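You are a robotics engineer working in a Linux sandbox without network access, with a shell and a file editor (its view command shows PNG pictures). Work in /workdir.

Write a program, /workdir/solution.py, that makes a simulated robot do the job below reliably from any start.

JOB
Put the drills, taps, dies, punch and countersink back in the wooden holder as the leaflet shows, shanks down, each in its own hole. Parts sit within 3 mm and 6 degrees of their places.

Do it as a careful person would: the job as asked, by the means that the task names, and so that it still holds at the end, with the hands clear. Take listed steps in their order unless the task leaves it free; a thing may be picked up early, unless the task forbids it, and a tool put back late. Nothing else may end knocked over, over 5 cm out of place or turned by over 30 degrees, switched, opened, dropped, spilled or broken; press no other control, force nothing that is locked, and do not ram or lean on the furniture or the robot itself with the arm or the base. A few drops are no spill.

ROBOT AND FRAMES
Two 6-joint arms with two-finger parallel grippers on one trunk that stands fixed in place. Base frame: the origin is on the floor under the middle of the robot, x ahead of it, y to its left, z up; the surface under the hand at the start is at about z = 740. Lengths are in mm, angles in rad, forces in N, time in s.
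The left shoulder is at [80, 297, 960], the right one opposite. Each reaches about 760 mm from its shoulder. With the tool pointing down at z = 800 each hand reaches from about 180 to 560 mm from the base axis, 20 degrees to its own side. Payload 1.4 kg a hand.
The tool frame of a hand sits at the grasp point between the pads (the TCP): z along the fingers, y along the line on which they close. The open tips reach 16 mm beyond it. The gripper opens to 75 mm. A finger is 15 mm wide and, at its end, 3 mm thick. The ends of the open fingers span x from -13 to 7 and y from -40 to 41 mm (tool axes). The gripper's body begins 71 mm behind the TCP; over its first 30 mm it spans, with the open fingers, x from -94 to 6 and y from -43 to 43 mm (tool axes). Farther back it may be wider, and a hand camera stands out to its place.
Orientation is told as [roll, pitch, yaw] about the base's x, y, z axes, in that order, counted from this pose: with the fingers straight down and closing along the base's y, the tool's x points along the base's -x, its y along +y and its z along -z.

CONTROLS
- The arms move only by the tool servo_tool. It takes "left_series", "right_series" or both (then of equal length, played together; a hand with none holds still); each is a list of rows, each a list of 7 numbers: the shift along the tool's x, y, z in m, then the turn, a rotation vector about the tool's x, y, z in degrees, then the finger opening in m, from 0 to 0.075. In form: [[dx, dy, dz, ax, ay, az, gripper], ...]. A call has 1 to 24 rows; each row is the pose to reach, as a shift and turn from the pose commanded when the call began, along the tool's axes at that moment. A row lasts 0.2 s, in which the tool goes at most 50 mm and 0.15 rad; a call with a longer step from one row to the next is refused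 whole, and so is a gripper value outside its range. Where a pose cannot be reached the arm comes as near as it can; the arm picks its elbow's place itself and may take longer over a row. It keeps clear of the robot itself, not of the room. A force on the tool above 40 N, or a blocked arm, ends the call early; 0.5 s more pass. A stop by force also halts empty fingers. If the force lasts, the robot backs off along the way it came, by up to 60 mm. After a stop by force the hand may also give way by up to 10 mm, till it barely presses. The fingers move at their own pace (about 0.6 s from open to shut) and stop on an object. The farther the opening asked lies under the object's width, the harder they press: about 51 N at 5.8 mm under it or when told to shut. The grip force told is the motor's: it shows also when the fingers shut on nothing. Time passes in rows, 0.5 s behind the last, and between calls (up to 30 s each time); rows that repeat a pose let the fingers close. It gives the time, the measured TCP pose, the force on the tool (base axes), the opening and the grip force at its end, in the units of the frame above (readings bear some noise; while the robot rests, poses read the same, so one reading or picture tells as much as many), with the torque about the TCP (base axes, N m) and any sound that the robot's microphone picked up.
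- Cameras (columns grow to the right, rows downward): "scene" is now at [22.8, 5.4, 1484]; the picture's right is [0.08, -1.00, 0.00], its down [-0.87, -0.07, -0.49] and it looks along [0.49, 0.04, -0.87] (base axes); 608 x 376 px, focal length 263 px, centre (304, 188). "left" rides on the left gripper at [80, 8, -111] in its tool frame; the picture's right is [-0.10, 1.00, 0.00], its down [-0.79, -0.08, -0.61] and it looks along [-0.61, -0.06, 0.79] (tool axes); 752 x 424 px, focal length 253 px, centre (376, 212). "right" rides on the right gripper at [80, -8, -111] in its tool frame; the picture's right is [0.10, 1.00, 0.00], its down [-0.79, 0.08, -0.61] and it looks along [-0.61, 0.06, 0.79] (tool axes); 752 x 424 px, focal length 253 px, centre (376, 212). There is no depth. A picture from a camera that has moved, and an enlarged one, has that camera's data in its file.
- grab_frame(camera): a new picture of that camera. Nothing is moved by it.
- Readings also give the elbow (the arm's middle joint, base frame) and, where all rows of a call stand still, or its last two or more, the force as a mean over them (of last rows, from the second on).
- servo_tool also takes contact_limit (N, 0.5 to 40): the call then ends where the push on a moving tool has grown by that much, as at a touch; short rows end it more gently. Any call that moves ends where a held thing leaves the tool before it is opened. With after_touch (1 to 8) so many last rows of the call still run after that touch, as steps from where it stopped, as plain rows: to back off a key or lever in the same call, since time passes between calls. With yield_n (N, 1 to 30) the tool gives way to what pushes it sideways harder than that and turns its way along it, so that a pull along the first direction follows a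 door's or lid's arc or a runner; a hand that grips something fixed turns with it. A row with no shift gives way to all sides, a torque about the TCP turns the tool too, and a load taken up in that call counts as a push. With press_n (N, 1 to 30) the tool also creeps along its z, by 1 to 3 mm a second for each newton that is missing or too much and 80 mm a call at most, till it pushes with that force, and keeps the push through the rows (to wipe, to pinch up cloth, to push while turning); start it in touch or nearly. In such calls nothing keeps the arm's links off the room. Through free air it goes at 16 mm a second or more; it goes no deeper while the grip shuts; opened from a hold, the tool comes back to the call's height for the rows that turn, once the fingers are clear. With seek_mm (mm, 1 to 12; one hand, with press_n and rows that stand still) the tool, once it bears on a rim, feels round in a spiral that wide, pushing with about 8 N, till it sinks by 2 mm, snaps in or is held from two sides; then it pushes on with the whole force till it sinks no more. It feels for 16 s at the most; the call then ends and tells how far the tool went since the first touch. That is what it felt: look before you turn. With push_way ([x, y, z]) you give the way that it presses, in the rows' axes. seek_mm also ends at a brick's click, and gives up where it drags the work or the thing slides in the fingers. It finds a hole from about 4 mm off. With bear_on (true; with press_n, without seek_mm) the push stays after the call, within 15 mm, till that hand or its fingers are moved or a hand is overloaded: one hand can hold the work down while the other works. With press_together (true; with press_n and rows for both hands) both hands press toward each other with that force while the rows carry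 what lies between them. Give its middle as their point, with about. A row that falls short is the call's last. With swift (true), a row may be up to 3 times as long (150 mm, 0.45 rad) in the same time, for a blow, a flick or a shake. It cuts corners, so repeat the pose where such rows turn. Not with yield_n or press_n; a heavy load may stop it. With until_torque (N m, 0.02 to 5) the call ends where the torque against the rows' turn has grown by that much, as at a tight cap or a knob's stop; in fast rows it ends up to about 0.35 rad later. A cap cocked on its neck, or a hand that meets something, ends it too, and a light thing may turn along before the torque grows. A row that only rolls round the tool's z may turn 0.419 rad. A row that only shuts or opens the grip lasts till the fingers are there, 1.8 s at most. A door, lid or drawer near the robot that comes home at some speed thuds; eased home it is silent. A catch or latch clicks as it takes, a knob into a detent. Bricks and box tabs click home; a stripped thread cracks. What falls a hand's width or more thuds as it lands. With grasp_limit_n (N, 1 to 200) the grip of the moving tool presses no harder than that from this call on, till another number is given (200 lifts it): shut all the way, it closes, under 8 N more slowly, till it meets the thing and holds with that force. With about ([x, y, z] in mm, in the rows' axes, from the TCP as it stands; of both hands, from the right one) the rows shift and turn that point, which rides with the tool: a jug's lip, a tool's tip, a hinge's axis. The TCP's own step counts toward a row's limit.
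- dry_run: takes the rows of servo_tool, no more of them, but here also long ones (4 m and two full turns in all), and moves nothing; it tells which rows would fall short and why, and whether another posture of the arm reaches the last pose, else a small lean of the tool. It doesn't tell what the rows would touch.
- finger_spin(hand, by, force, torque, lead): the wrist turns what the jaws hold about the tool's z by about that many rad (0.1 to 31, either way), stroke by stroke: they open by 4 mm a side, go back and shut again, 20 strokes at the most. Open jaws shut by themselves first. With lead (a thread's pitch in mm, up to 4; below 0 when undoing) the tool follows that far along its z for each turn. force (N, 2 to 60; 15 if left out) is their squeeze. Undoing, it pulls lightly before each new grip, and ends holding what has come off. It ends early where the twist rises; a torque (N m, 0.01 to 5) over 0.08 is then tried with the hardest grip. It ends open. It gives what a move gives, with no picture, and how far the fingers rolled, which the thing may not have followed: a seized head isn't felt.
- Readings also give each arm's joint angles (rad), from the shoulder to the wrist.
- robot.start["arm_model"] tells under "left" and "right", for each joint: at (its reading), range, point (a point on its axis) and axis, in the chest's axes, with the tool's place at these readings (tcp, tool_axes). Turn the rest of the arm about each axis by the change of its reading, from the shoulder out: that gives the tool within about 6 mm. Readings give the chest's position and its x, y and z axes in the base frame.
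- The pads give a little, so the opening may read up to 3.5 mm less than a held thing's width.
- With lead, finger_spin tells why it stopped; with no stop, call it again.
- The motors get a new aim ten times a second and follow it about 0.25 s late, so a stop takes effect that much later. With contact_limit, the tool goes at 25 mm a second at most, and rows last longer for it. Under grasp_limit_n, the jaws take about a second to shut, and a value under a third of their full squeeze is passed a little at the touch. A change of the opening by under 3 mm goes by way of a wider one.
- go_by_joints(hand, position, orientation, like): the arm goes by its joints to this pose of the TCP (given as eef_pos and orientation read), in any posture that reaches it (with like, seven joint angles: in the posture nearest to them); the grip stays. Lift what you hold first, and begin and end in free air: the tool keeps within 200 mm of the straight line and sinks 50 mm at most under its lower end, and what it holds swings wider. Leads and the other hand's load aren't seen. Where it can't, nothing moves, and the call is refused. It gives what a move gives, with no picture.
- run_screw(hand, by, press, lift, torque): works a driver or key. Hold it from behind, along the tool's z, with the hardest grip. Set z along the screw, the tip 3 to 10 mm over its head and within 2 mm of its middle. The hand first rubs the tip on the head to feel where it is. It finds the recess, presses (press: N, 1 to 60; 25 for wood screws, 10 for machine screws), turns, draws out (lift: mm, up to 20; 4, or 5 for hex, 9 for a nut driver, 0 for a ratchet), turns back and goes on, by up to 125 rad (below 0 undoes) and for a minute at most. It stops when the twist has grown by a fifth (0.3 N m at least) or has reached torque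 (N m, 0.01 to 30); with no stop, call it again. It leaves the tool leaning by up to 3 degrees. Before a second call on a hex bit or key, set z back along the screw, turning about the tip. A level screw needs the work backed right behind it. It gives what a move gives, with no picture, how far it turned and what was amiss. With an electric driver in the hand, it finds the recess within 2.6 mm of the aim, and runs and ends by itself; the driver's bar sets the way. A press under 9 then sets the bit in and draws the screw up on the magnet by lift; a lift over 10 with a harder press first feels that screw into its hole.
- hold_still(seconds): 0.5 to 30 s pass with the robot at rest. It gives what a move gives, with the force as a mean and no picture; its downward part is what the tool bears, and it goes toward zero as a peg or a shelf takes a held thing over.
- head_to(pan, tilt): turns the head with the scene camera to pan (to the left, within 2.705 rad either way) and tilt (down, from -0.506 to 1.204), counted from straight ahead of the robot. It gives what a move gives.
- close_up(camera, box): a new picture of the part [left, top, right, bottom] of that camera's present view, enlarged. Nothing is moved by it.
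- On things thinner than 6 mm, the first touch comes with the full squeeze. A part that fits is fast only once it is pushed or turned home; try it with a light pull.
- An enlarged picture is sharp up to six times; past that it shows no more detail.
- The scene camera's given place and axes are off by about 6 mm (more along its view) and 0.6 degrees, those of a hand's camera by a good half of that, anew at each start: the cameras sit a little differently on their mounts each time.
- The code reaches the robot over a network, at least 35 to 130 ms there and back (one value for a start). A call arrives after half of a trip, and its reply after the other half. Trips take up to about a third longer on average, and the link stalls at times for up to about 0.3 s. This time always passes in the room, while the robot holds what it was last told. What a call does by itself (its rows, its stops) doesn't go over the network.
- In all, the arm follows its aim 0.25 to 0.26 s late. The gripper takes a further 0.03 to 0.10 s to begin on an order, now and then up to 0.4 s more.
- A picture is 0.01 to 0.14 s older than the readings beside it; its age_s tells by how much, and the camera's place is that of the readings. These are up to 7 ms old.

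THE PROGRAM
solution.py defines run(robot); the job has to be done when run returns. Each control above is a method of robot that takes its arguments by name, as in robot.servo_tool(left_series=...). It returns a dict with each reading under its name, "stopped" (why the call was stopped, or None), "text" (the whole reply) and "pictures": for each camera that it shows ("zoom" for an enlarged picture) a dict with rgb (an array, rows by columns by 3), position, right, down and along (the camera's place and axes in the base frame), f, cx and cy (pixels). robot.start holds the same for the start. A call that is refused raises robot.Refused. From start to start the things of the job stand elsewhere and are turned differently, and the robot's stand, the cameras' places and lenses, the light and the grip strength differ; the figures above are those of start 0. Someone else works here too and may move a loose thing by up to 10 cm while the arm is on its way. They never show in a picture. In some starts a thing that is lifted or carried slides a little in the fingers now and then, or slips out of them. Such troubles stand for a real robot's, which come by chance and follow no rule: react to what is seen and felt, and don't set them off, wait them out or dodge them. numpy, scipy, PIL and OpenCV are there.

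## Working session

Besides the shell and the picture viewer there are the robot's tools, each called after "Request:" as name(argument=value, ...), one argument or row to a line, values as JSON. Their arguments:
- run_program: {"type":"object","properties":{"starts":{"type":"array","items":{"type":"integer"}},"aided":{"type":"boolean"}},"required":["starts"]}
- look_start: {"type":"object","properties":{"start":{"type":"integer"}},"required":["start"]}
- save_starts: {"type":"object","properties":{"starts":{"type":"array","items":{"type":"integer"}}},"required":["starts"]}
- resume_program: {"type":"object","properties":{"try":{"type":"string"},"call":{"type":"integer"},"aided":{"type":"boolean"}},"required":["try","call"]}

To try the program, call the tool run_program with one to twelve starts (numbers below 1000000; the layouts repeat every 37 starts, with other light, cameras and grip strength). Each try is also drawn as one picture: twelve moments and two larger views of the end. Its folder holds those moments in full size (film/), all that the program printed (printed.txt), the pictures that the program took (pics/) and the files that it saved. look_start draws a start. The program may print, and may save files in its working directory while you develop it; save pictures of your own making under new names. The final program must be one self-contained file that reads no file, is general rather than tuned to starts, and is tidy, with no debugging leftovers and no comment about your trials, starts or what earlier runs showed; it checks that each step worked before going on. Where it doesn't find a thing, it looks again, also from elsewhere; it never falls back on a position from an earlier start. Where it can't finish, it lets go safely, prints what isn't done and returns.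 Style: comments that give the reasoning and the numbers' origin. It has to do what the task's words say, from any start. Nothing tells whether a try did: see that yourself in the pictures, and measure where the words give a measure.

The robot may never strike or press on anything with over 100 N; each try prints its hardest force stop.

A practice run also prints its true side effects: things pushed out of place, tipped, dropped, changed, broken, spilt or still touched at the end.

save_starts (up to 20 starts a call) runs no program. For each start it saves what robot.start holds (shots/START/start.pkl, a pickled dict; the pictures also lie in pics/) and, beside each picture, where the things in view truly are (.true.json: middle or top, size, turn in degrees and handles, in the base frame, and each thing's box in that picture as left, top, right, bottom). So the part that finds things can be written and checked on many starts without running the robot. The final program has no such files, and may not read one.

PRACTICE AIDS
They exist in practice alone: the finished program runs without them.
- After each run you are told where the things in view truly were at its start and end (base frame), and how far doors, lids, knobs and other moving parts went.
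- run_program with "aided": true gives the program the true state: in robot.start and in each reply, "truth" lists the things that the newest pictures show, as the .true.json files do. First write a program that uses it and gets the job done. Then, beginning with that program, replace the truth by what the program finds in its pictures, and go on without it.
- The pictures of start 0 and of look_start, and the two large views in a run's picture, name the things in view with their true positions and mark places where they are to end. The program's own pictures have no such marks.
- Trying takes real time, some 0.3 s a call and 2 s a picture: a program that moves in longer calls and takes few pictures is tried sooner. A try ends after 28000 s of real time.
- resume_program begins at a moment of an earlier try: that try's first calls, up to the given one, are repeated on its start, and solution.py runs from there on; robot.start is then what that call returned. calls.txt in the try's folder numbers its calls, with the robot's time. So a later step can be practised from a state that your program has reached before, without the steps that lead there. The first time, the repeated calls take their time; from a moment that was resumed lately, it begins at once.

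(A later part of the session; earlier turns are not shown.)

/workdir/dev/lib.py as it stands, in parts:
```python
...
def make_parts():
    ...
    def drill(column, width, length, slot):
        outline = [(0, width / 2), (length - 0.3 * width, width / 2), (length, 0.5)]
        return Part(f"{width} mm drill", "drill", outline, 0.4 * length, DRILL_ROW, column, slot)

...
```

Request:
run_program(
  starts=[2100,2101,2102,2105],
  aided=true,
)

```text
start 2100: the program ran to its end; ended at 455 s after 539 calls; force stops 0; side effects: none; picture: runs/041_start2100/film.png
truly, at the start (base frame, mm): smallest twist drill middle [456.0, 234.0, 782.0], turned -78.0 degrees; smallest thread tap middle [361.0, 256.0, 773.0], turned -38.0 degrees; small twist drill middle [370.0, 215.0, 784.0], turned 2.0 degrees; small thread tap middle [447.0, 275.0, 780.0], turned 42.0 degrees; large twist drill middle [490.0, 284.0, 789.0], turned 82.0 degrees; large thread tap middle [499.0, 243.0, 782.0], turned 122.0 degrees; largest twist drill middle [318.0, 246.0, 798.0], turned 162.0 degrees; largest thread tap middle [413.0, 224.0, 785.0], turned -158.0 degrees; red dot punch middle [404.0, 265.0, 789.0], turned -118.0 degrees; gold countersink middle [446.0, 144.0, 767.0], turned 117.0 degrees; smallest thread die middle [322.0, -324.0, 744.0], turned -21.0 degrees; small thread die middle [440.0, -247.0, 745.0], turned 70.0 degrees; large thread die middle [356.0, -201.0, 747.0], turned -111.0 degrees; largest thread die middle [337.0, -106.0, 749.0], turned -131.0 degrees; white wash rack middle [409.0, 245.0, 752.0], turned -78.0 degrees; leaflet middle [632.0, -35.0, 887.0], turned -90.0 degrees
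truly, at the end (base frame, mm): smallest twist drill middle [492.0, 84.0, 785.0], turned -95.0 degrees; smallest thread tap middle [450.0, 84.0, 776.0], turned -55.0 degrees; small twist drill middle [492.0, 38.0, 787.0], turned -12.0 degrees; small thread tap middle [450.0, 38.0, 783.0], turned 12.0 degrees; large twist drill middle [492.0, -15.0, 792.0], turned 49.0 degrees; large thread tap middle [450.0, -15.0, 785.0], turned 92.0 degrees; largest twist drill middle [492.0, -72.0, 802.0], turned 137.0 degrees; largest thread tap middle [450.0, -73.0, 788.0], turned 153.0 degrees; red dot punch middle [492.0, -126.0, 792.0], turned -135.0 degrees; gold countersink middle [450.0, -126.0, 775.0], turned 82.0 degrees; smallest thread die middle [401.0, 83.0, 759.0], turned 57.0 degrees; small thread die middle [402.0, 38.0, 760.0], turned 98.0 degrees; large thread die middle [402.0, -13.0, 762.0], turned -97.0 degrees; largest thread die middle [402.0, -72.0, 764.0], turned -111.0 degrees; white wash rack middle [408.0, 245.0, 752.0], turned -78.0 degrees; pin link middle [295.0, -428.0, 760.0], turned -83.0 degrees
All the parts are in the holder.
calls 539 clock 455 real 572 seated 14 setbacks 0 lost 0

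start 2101: the program ran to its end; ended at 488 s after 551 calls; force stops 0; side effects: none; picture: runs/041_start2101/film.png
truly, at the start (base frame, mm): smallest twist drill middle [515.0, 200.0, 782.0], turned -62.0 degrees; smallest thread tap middle [418.0, 196.0, 773.0], turned -22.0 degrees; small twist drill middle [437.0, 159.0, 784.0], turned 18.0 degrees; small thread tap middle [495.0, 237.0, 780.0], turned 58.0 degrees; large twist drill middle [534.0, 258.0, 789.0], turned 98.0 degrees; large thread tap middle [554.0, 221.0, 782.0], turned 138.0 degrees; largest twist drill middle [379.0, 175.0, 798.0], turned 178.0 degrees; largest thread tap middle [476.0, 179.0, 785.0], turned -142.0 degrees; red dot punch middle [456.0, 217.0, 789.0], turned -102.0 degrees; gold countersink middle [453.0, 317.0, 767.0], turned -82.0 degrees; smallest thread die middle [449.0, -171.0, 744.0], turned -152.0 degrees; small thread die middle [395.0, -69.0, 745.0], turned 66.0 degrees; large thread die middle [388.0, 12.0, 747.0], turned -53.0 degrees; largest thread die middle [361.0, -227.0, 749.0], turned 164.0 degrees; door lever middle [139.0, 472.0, 1021.0], turned to -0.0 degrees (shut 0.0, open 40.0); white wash rack middle [466.0, 198.0, 752.0], turned -62.0 degrees
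truly, at the end (base frame, mm): smallest twist drill middle [542.0, 84.0, 785.0], turned -83.0 degrees; smallest thread tap middle [500.0, 83.0, 776.0], turned -35.0 degrees; small twist drill middle [542.0, 37.0, 787.0], turned 11.0 degrees; small thread tap middle [500.0, 37.0, 783.0], turned 37.0 degrees; large twist drill middle [542.0, -14.0, 792.0], turned 71.0 degrees; large thread tap middle [500.0, -15.0, 785.0], turned 112.0 degrees; largest twist drill middle [542.0, -72.0, 802.0], turned 161.0 degrees; largest thread tap middle [500.0, -72.0, 788.0], turned -156.0 degrees; red dot punch middle [542.0, -126.0, 792.0], turned -121.0 degrees; gold countersink middle [500.0, -127.0, 775.0], turned -108.0 degrees; smallest thread die middle [452.0, 84.0, 759.0], turned 162.0 degrees; small thread die middle [452.0, 38.0, 760.0], turned 92.0 degrees; large thread die middle [452.0, -14.0, 762.0], turned -61.0 degrees; largest thread die middle [453.0, -72.0, 764.0], turned 170.0 degrees; white wash rack middle [466.0, 199.0, 752.0], turned -62.0 degrees; pin link middle [345.0, -428.0, 760.0], turned -83.0 degrees
truly, parts that move: door lever turns from 0 (shut) to 40 (open) degrees: -0 at the start, -0 to -0 on the way, -0 at the end
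All the parts are in the holder.
calls 551 clock 488 real 583 seated 14 setbacks 0 lost 0

start 2102: the program ran to its end; ended at 502 s after 589 calls; force stops 0; side effects: none; picture: runs/041_start2102/film.png
truly, at the start (base frame, mm): smallest twist drill middle [478.0, 219.0, 782.0], turned -77.0 degrees; smallest thread tap middle [383.0, 240.0, 773.0], turned -37.0 degrees; small twist drill middle [392.0, 199.0, 784.0], turned 3.0 degrees; small thread tap middle [469.0, 260.0, 780.0], turned 43.0 degrees; large twist drill middle [512.0, 270.0, 789.0], turned 83.0 degrees; large thread tap middle [521.0, 229.0, 782.0], turned 123.0 degrees; largest twist drill middle [340.0, 231.0, 798.0], turned 163.0 degrees; largest thread tap middle [435.0, 209.0, 785.0], turned -157.0 degrees; red dot punch middle [426.0, 250.0, 789.0], turned -117.0 degrees; gold countersink middle [272.0, 310.0, 767.0], turned 85.0 degrees; smallest thread die middle [364.0, -212.0, 744.0], turned 132.0 degrees; small thread die middle [300.0, 99.0, 745.0], turned 62.0 degrees; large thread die middle [507.0, -203.0, 747.0], turned -161.0 degrees; largest thread die middle [323.0, -97.0, 749.0], turned -95.0 degrees; door lever middle [89.0, 522.0, 1021.0], turned to -0.0 degrees (shut 0.0, open 40.0); white wash rack middle [431.0, 230.0, 752.0], turned -77.0 degrees
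truly, at the end (base frame, mm): smallest twist drill middle [492.0, 133.0, 785.0], turned -88.0 degrees; smallest thread tap middle [450.0, 134.0, 776.0], turned -48.0 degrees; small twist drill middle [492.0, 87.0, 787.0], turned -7.0 degrees; small thread tap middle [450.0, 88.0, 783.0], turned 11.0 degrees; large twist drill middle [492.0, 35.0, 792.0], turned 54.0 degrees; large thread tap middle [450.0, 35.0, 785.0], turned 97.0 degrees; largest twist drill middle [492.0, -22.0, 802.0], turned 139.0 degrees; largest thread tap middle [450.0, -23.0, 788.0], turned 36.0 degrees; red dot punch middle [492.0, -76.0, 792.0], turned -141.0 degrees; gold countersink middle [450.0, -77.0, 775.0], turned -45.0 degrees; smallest thread die middle [402.0, 133.0, 759.0], turned 158.0 degrees; small thread die middle [402.0, 87.0, 760.0], turned 81.0 degrees; large thread die middle [402.0, 36.0, 762.0], turned -147.0 degrees; largest thread die middle [402.0, -23.0, 764.0], turned -97.0 degrees; white wash rack middle [429.0, 233.0, 752.0], turned -76.0 degrees; pin link middle [295.0, -378.0, 760.0], turned -83.0 degrees
truly, parts that move: door lever turns from 0 (shut) to 40 (open) degrees: -0 at the start, -0 to -0 on the way, -0 at the end
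Setback: the left arm was stopped: stopped in row 4 (left hand): the held thing left the tool; the commanded pose is now the measured one.
Setback: the M16 die is not where it was.
All the parts are in the holder.
calls 589 clock 502 real 621 seated 14 setbacks 2 lost 1

start 2105: the program ran to its end; ended at 436 s after 528 calls; force stops 0; side effects: none; picture: runs/041_start2105/film.png
truly, at the start (base frame, mm): smallest twist drill middle [525.0, 248.0, 782.0], turned -85.0 degrees; smallest thread tap middle [434.0, 281.0, 773.0], turned -45.0 degrees; small twist drill middle [438.0, 239.0, 784.0], turned -5.0 degrees; small thread tap middle [521.0, 290.0, 780.0], turned 35.0 degrees; large twist drill middle [565.0, 294.0, 789.0], turned 75.0 degrees; large thread tap middle [569.0, 252.0, 782.0], turned 115.0 degrees; largest twist drill middle [390.0, 277.0, 798.0], turned 155.0 degrees; largest thread tap middle [481.0, 244.0, 785.0], turned -165.0 degrees; red dot punch middle [478.0, 285.0, 789.0], turned -125.0 degrees; gold countersink middle [397.0, 148.0, 767.0], turned 10.0 degrees; smallest thread die middle [545.0, -283.0, 744.0], turned -27.0 degrees; small thread die middle [435.0, -104.0, 745.0], turned 62.0 degrees; large thread die middle [436.0, -28.0, 747.0], turned 3.0 degrees; largest thread die middle [393.0, -222.0, 749.0], turned 90.0 degrees; white wash rack middle [480.0, 264.0, 752.0], turned -85.0 degrees; door lever middle [189.0, 522.0, 1021.0], turned to -0.0 degrees (shut 0.0, open 40.0)
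truly, at the end (base frame, mm): smallest twist drill middle [592.0, 133.0, 785.0], turned -96.0 degrees; smallest thread tap middle [550.0, 133.0, 776.0], turned -60.0 degrees; small twist drill middle [592.0, 88.0, 787.0], turned -17.0 degrees; small thread tap middle [550.0, 88.0, 783.0], turned 14.0 degrees; large twist drill middle [592.0, 35.0, 792.0], turned 50.0 degrees; large thread tap middle [550.0, 35.0, 785.0], turned 93.0 degrees; largest twist drill middle [592.0, -22.0, 802.0], turned 128.0 degrees; largest thread tap middle [550.0, -23.0, 788.0], turned 170.0 degrees; red dot punch middle [592.0, -76.0, 792.0], turned -159.0 degrees; gold countersink middle [550.0, -76.0, 775.0], turned 6.0 degrees; smallest thread die middle [502.0, 133.0, 759.0], turned 14.0 degrees; small thread die middle [502.0, 88.0, 760.0], turned 66.0 degrees; large thread die middle [502.0, 35.0, 762.0], turned -16.0 degrees; largest thread die middle [502.0, -23.0, 764.0], turned 99.0 degrees; white wash rack middle [479.0, 265.0, 752.0], turned -85.0 degrees; pin link middle [395.0, -378.0, 760.0], turned -83.0 degrees
truly, parts that move: door lever turns from 0 (shut) to 40 (open) degrees: -0 at the start, -0 to -0 on the way, -0 at the end
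All the parts are in the holder.
calls 528 clock 436 real 527 seated 14 setbacks 0 lost 0
```

```bash
cd /workdir/dev; for r in ../runs/041*; do echo $r; grep -E ' (check|settle) ' $r/trace.txt | tail -n 28 | awk '{printf "%s ", $0; if (NR%2==0) print ""}' | sed -E 's/#[0-9]+ (check|settle) //g; s/ mm drill//g' | cut -c1-120; done
```

```text
../runs/041_start2100
14 [0.56 0.86] 0.49 14 [-0.04 -0 -0.12] 0.07 
10.2 [0.69 0.8] 0.41 10.2 [0.39 -0.58 -0.46] 0.01 
8.5 [0.69 0.81] 0.32 8.5 [-0.15 0.15 -0.53] 0.15 
6.8 [0.68 0.81] 0.3 6.8 [0.33 0.29 -0.63] 0.14 
punch [0.77 0.86] 0.66 punch [-0.34 0.21 0.07] 0.35 
M16 tap [0.72 0.93] 0.41 M16 tap [0.75 -0.46 0.34] 0.02 
M12 tap [0.6 0.88] 0.46 M12 tap [0.23 -0.24 0.4] 0.41 
M10 tap [0.77 0.78] 0.45 M10 tap [-0.12 0.16 -0.06] 0.22 
M8 tap [0.82 0.68] 0.34 M8 tap [0.2 -0.06 0.61] 1.1 
countersink [0.86 0.93] 0.64 countersink [0.13 -0.27 -0.46] 0.71 
M16 die [0.95 0.83] 0.75 M16 die [0.12 0.58 0.37] 0.79 
M12 die [0.98 0.95] 0.69 M12 die [0.31 0.58 -0.13] 1.37 
M10 die [0.98 0.96] 0.66 M10 die [0.78 0.69 -0.06] 1.49 
M8 die [0.94 0.92] 0.63 M8 die [-0.2 -0.3 -0.2] 1.44 
../runs/041_start2101
14 [0.82 0.85] 0.49 14 [0.17 -0.1 -0.43] 0.09 
10.2 [0.85 0.85] 0.4 10.2 [-0.03 -0.09 -0.24] 0.05 
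8.5 [0.74 0.74] 0.32 8.5 [0.06 -0.18 -0.22] 0.18 
6.8 [0.87 0.74] 0.3 6.8 [0.19 0.03 -0.38] 0.61 
punch [0.78 0.8] 0.66 punch [-0.38 0.41 0.24] 0.35 
M16 tap [0.55 0.77] 0.41 M16 tap [0.12 0.09 0.26] 0.26 
M12 tap [0.74 0.88] 0.45 M12 tap [0.08 -0.28 0.18] 0.93 
M10 tap [0.78 0.85] 0.45 M10 tap [-0.14 -0.23 -0.08] 1.26 
M8 tap [0.74 0.68] 0.34 M8 tap [-0.02 -0.02 0.65] 1.19 
countersink [0.77 0.89] 0.64 countersink [0.14 -0.15 -0.58] 0.91 
M16 die [0.95 0.92] 0.7 M16 die [1.01 -0.35 -0.24] 0.96 
M12 die [0.95 0.95] 0.67 M12 die [0.82 -0.34 -0.11] 1.2 
M10 die [1 0.95] 0.67 M10 die [0.6 0.63 -0.16] 1.29 
M8 die [0.96 0.98] 0.63 M8 die [0.64 0.76 -0.21] 1.35 
../runs/041_start2102
14 [0.83] 0.5 14 [0.16 -0.25 0] 0.43 
10.2 [0.72] 0.4 10.2 [0.23 -0.44 -0.14] 0.84 
8.5 [0.86] 0.26 8.5 [0.1 -0.18 -0.12] 0.66 
6.8 [0.74] 0.22 6.8 [0.52 -0.38 0.06] 0.39 
punch [0.52] 0.67 punch [0.25 0.43 0.31] 3.28 
M16 tap [0.5] 0.38 M16 tap [0.1 0.13 0.1] 1.59 
M12 tap [0.81] 0.45 M12 tap [0.47 -0.43 0.07] 0.44 
M10 tap [0.87] 0.44 M10 tap [-0.05 0.05 0] 0.2 
M8 tap [0.78] 0.34 M8 tap [0.06 0.18 0.25] 1.01 
countersink [0.61] 0.66 countersink [0.2 0.29 0.27] 2.01 
M16 die [0.95] 0.7 M16 die [0.1 -0.57 -0.03] 0.38 
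M12 die [0.92] 0.68 M12 die [0.26 -0.16 0.75] 1.02 
M10 die [0.95] 0.66 M10 die [0.55 -0.43 -0.59] 1 
M8 die [0.96] 0.63 M8 die [0.14 -0.22 -0.82] 0.33 
../runs/041_start2105
14 [0.75] 0.31 14 [0.05 0.08 0.05] 0.84 
10.2 [0.73] 0.4 10.2 [0.21 -0.56 -0.16] 0.94 
8.5 [0.85] 0.32 8.5 [-0.09 0.12 -0.02] 0.12 
6.8 [0.79] 0.17 6.8 [0.16 -0.18 -0.04] 0.36 
punch [0.77] 0.66 punch [0.01 0.02 -0.03] 1.25 
M16 tap [0.7] 0.4 M16 tap [0.22 -0.24 0.11] 1.09 
M12 tap [0.83] 0.45 M12 tap [0.47 -0.57 0.11] 0.72 
M10 tap [0.82] 0.44 M10 tap [0.1 -0.12 -0.03] 0.3 
M8 tap [0.75] 0.34 M8 tap [0.12 0.17 0.29] 1.27 
countersink [0.68] 0.64 countersink [-0.26 -0.21 -0.17] 0.87 
M16 die [0.98] 0.71 M16 die [-0.05 -0.79 -0.17] 0.28 
M12 die [0.95] 0.68 M12 die [0.22 -0.53 -0.38] 0.96 
M10 die [1] 0.66 M10 die [0.23 -0.13 0.64] 0.89 
M8 die [0.94] 0.62 M8 die [0.03 -0.18 -0.7] 0.36 
```

```bash
cd /workdir/dev; export OMP_NUM_THREADS=1; tail -n 6 ../runs/041_start2105/moves.txt | cut -c1-200; cat t13.py | head -70
```

```text
#507 right rows 2 pos [498. 132. 782.] ori [-0.01 -0.68  0.77] F [-5. -3.  2.] gap 23.5 elbow [ 243. -118. 1074.] q [0.78 1.12 0.   1.   0.33 1.59 0.01] by move<slide_in
#509 right rows 3 pos [498. 132. 781.] ori [-0.01 -0.68  0.77] F [-4. -3.  2.] gap 32.6 elbow [ 243. -118. 1074.] q [0.78 1.13 0.   1.   0.33 1.59 0.01] by release<insert
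#510 right rows 4 pos [501. 134. 820.] ori [-0.01 -0.7   0.77] F [ 6.  7. -2.] gap 32.5 elbow [ 239. -122. 1086.] q [0.78 1.08 0.   0.95 0.42 1.59 0.01] by move<release
#512 right rows 9 pos [477.  -3. 916.] ori [-0.02 -0.45  0.59] F [-8. -6. -2.] gap 69.5 elbow [ 218. -186. 1158.] q [0.63 0.73 0.   1.11 0.86 1.6  0.04] by move<follow
#527 left rows 8 pos [318. 221. 961.] ori [-0.02 -0.11 -0.26] F [-5.  0. -3.] gap 59.8 elbow [  94.  290. 1224.] q [0.28 0.06 0.   1.83 1.14 1.56 0.02] by move<follow
#528 right rows 12 pos [ 322. -237.  969.] ori [-0.01 -0.1   0.27] F [4. 2. 2.] gap 69.5 elbow [  96. -291. 1223.] q [ 0.25  0.06  0.    1.79  1.19  1.58 -0.02] by move<follow
# kinematic dry test of the job logic (no vision, perfect arms); t13.py [-d] LAYOUTS  (-d: random drops)
from t10 import *
import traceback,random
class V0: anchors=[]
def fake(s):
    B=world(s); J=Job(B.robot); J.bench=B; J.planner=Planner(B); J.stats=dict(moves=0,solo=0,way=0,minapart=999)
    if 'leaflet' not in truth(s): B.leaflet.pose=B.holder.pose@frame(None,(100,-100,0))
    for a in B.arms:
        def move(*targets,opening=None,a=a,**k):
            J.stats['moves']+=1
            if opening is not None and not a.load: a.opening=a.gap=opening
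            for p in poses_along([a.pose(),*targets],20):
                a.angles,room=a.angles_for(p,a.angles)
                if room<0: raise RuntimeError('unreachable')
                J.stats['minapart']=min(J.stats['minapart'],round(J.planner.apart(a,a.angles)))
            if k.get('touching') and targets[-1][2,3]<800: a.angles=a.angles_for(shifted(targets[-1],1.5*UP),a.angles)[0]
            return True
        def grip(opening,a=a,**k):
            a.opening=opening; a.gap=opening or 2*J.cur.radius-1
        a.move,a.grip=move,grip
        a.move(frame(hand_axes(0,5),(290,230*np.sign(a.base[1]),970)),opening=60)
    J.stats['minapart']=999
    B.look=lambda *a,**k:V0; J.sight=lambda *a:None
    def gauge(arm,lookers): J.stats['solo']+=len(lookers)<2
    J.gauge=gauge; J.track=lambda a,l:(a.pose()@a.hold)[:3,3]
    def check(p,l): p.place='seat'
    J.check=check; J.review=lambda:True; J.search=lambda *a:None
    _pick=J.pick
    def pick(p,*a): J.cur=p; return _pick(p,*a)
    J.pick=pick
    mw=J.planner.make_way
    def make_way(*a): J.stats['way']+=1; return mw(*a)
    J.planner.make_way=make_way
    return J
if __name__=='__main__':
  for s in map(int,sys.argv[1:]):
    J=fake(s); t=time.time(); lib.TRACE.clear(); J.find_holder=lambda:True
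    try: J.work()
    except Exception as e: print(traceback.format_exc()[-700:])
    print(s,*[f'{k} {v}' for k,v in J.stats.items()],round(time.time()-t),'left',[p.name for p in J.bench.parts if p.place not in('seat',None)],[l for l in lib.TRACE if 'SETB' in l or 'staging' in l][:5],flush=True)
```

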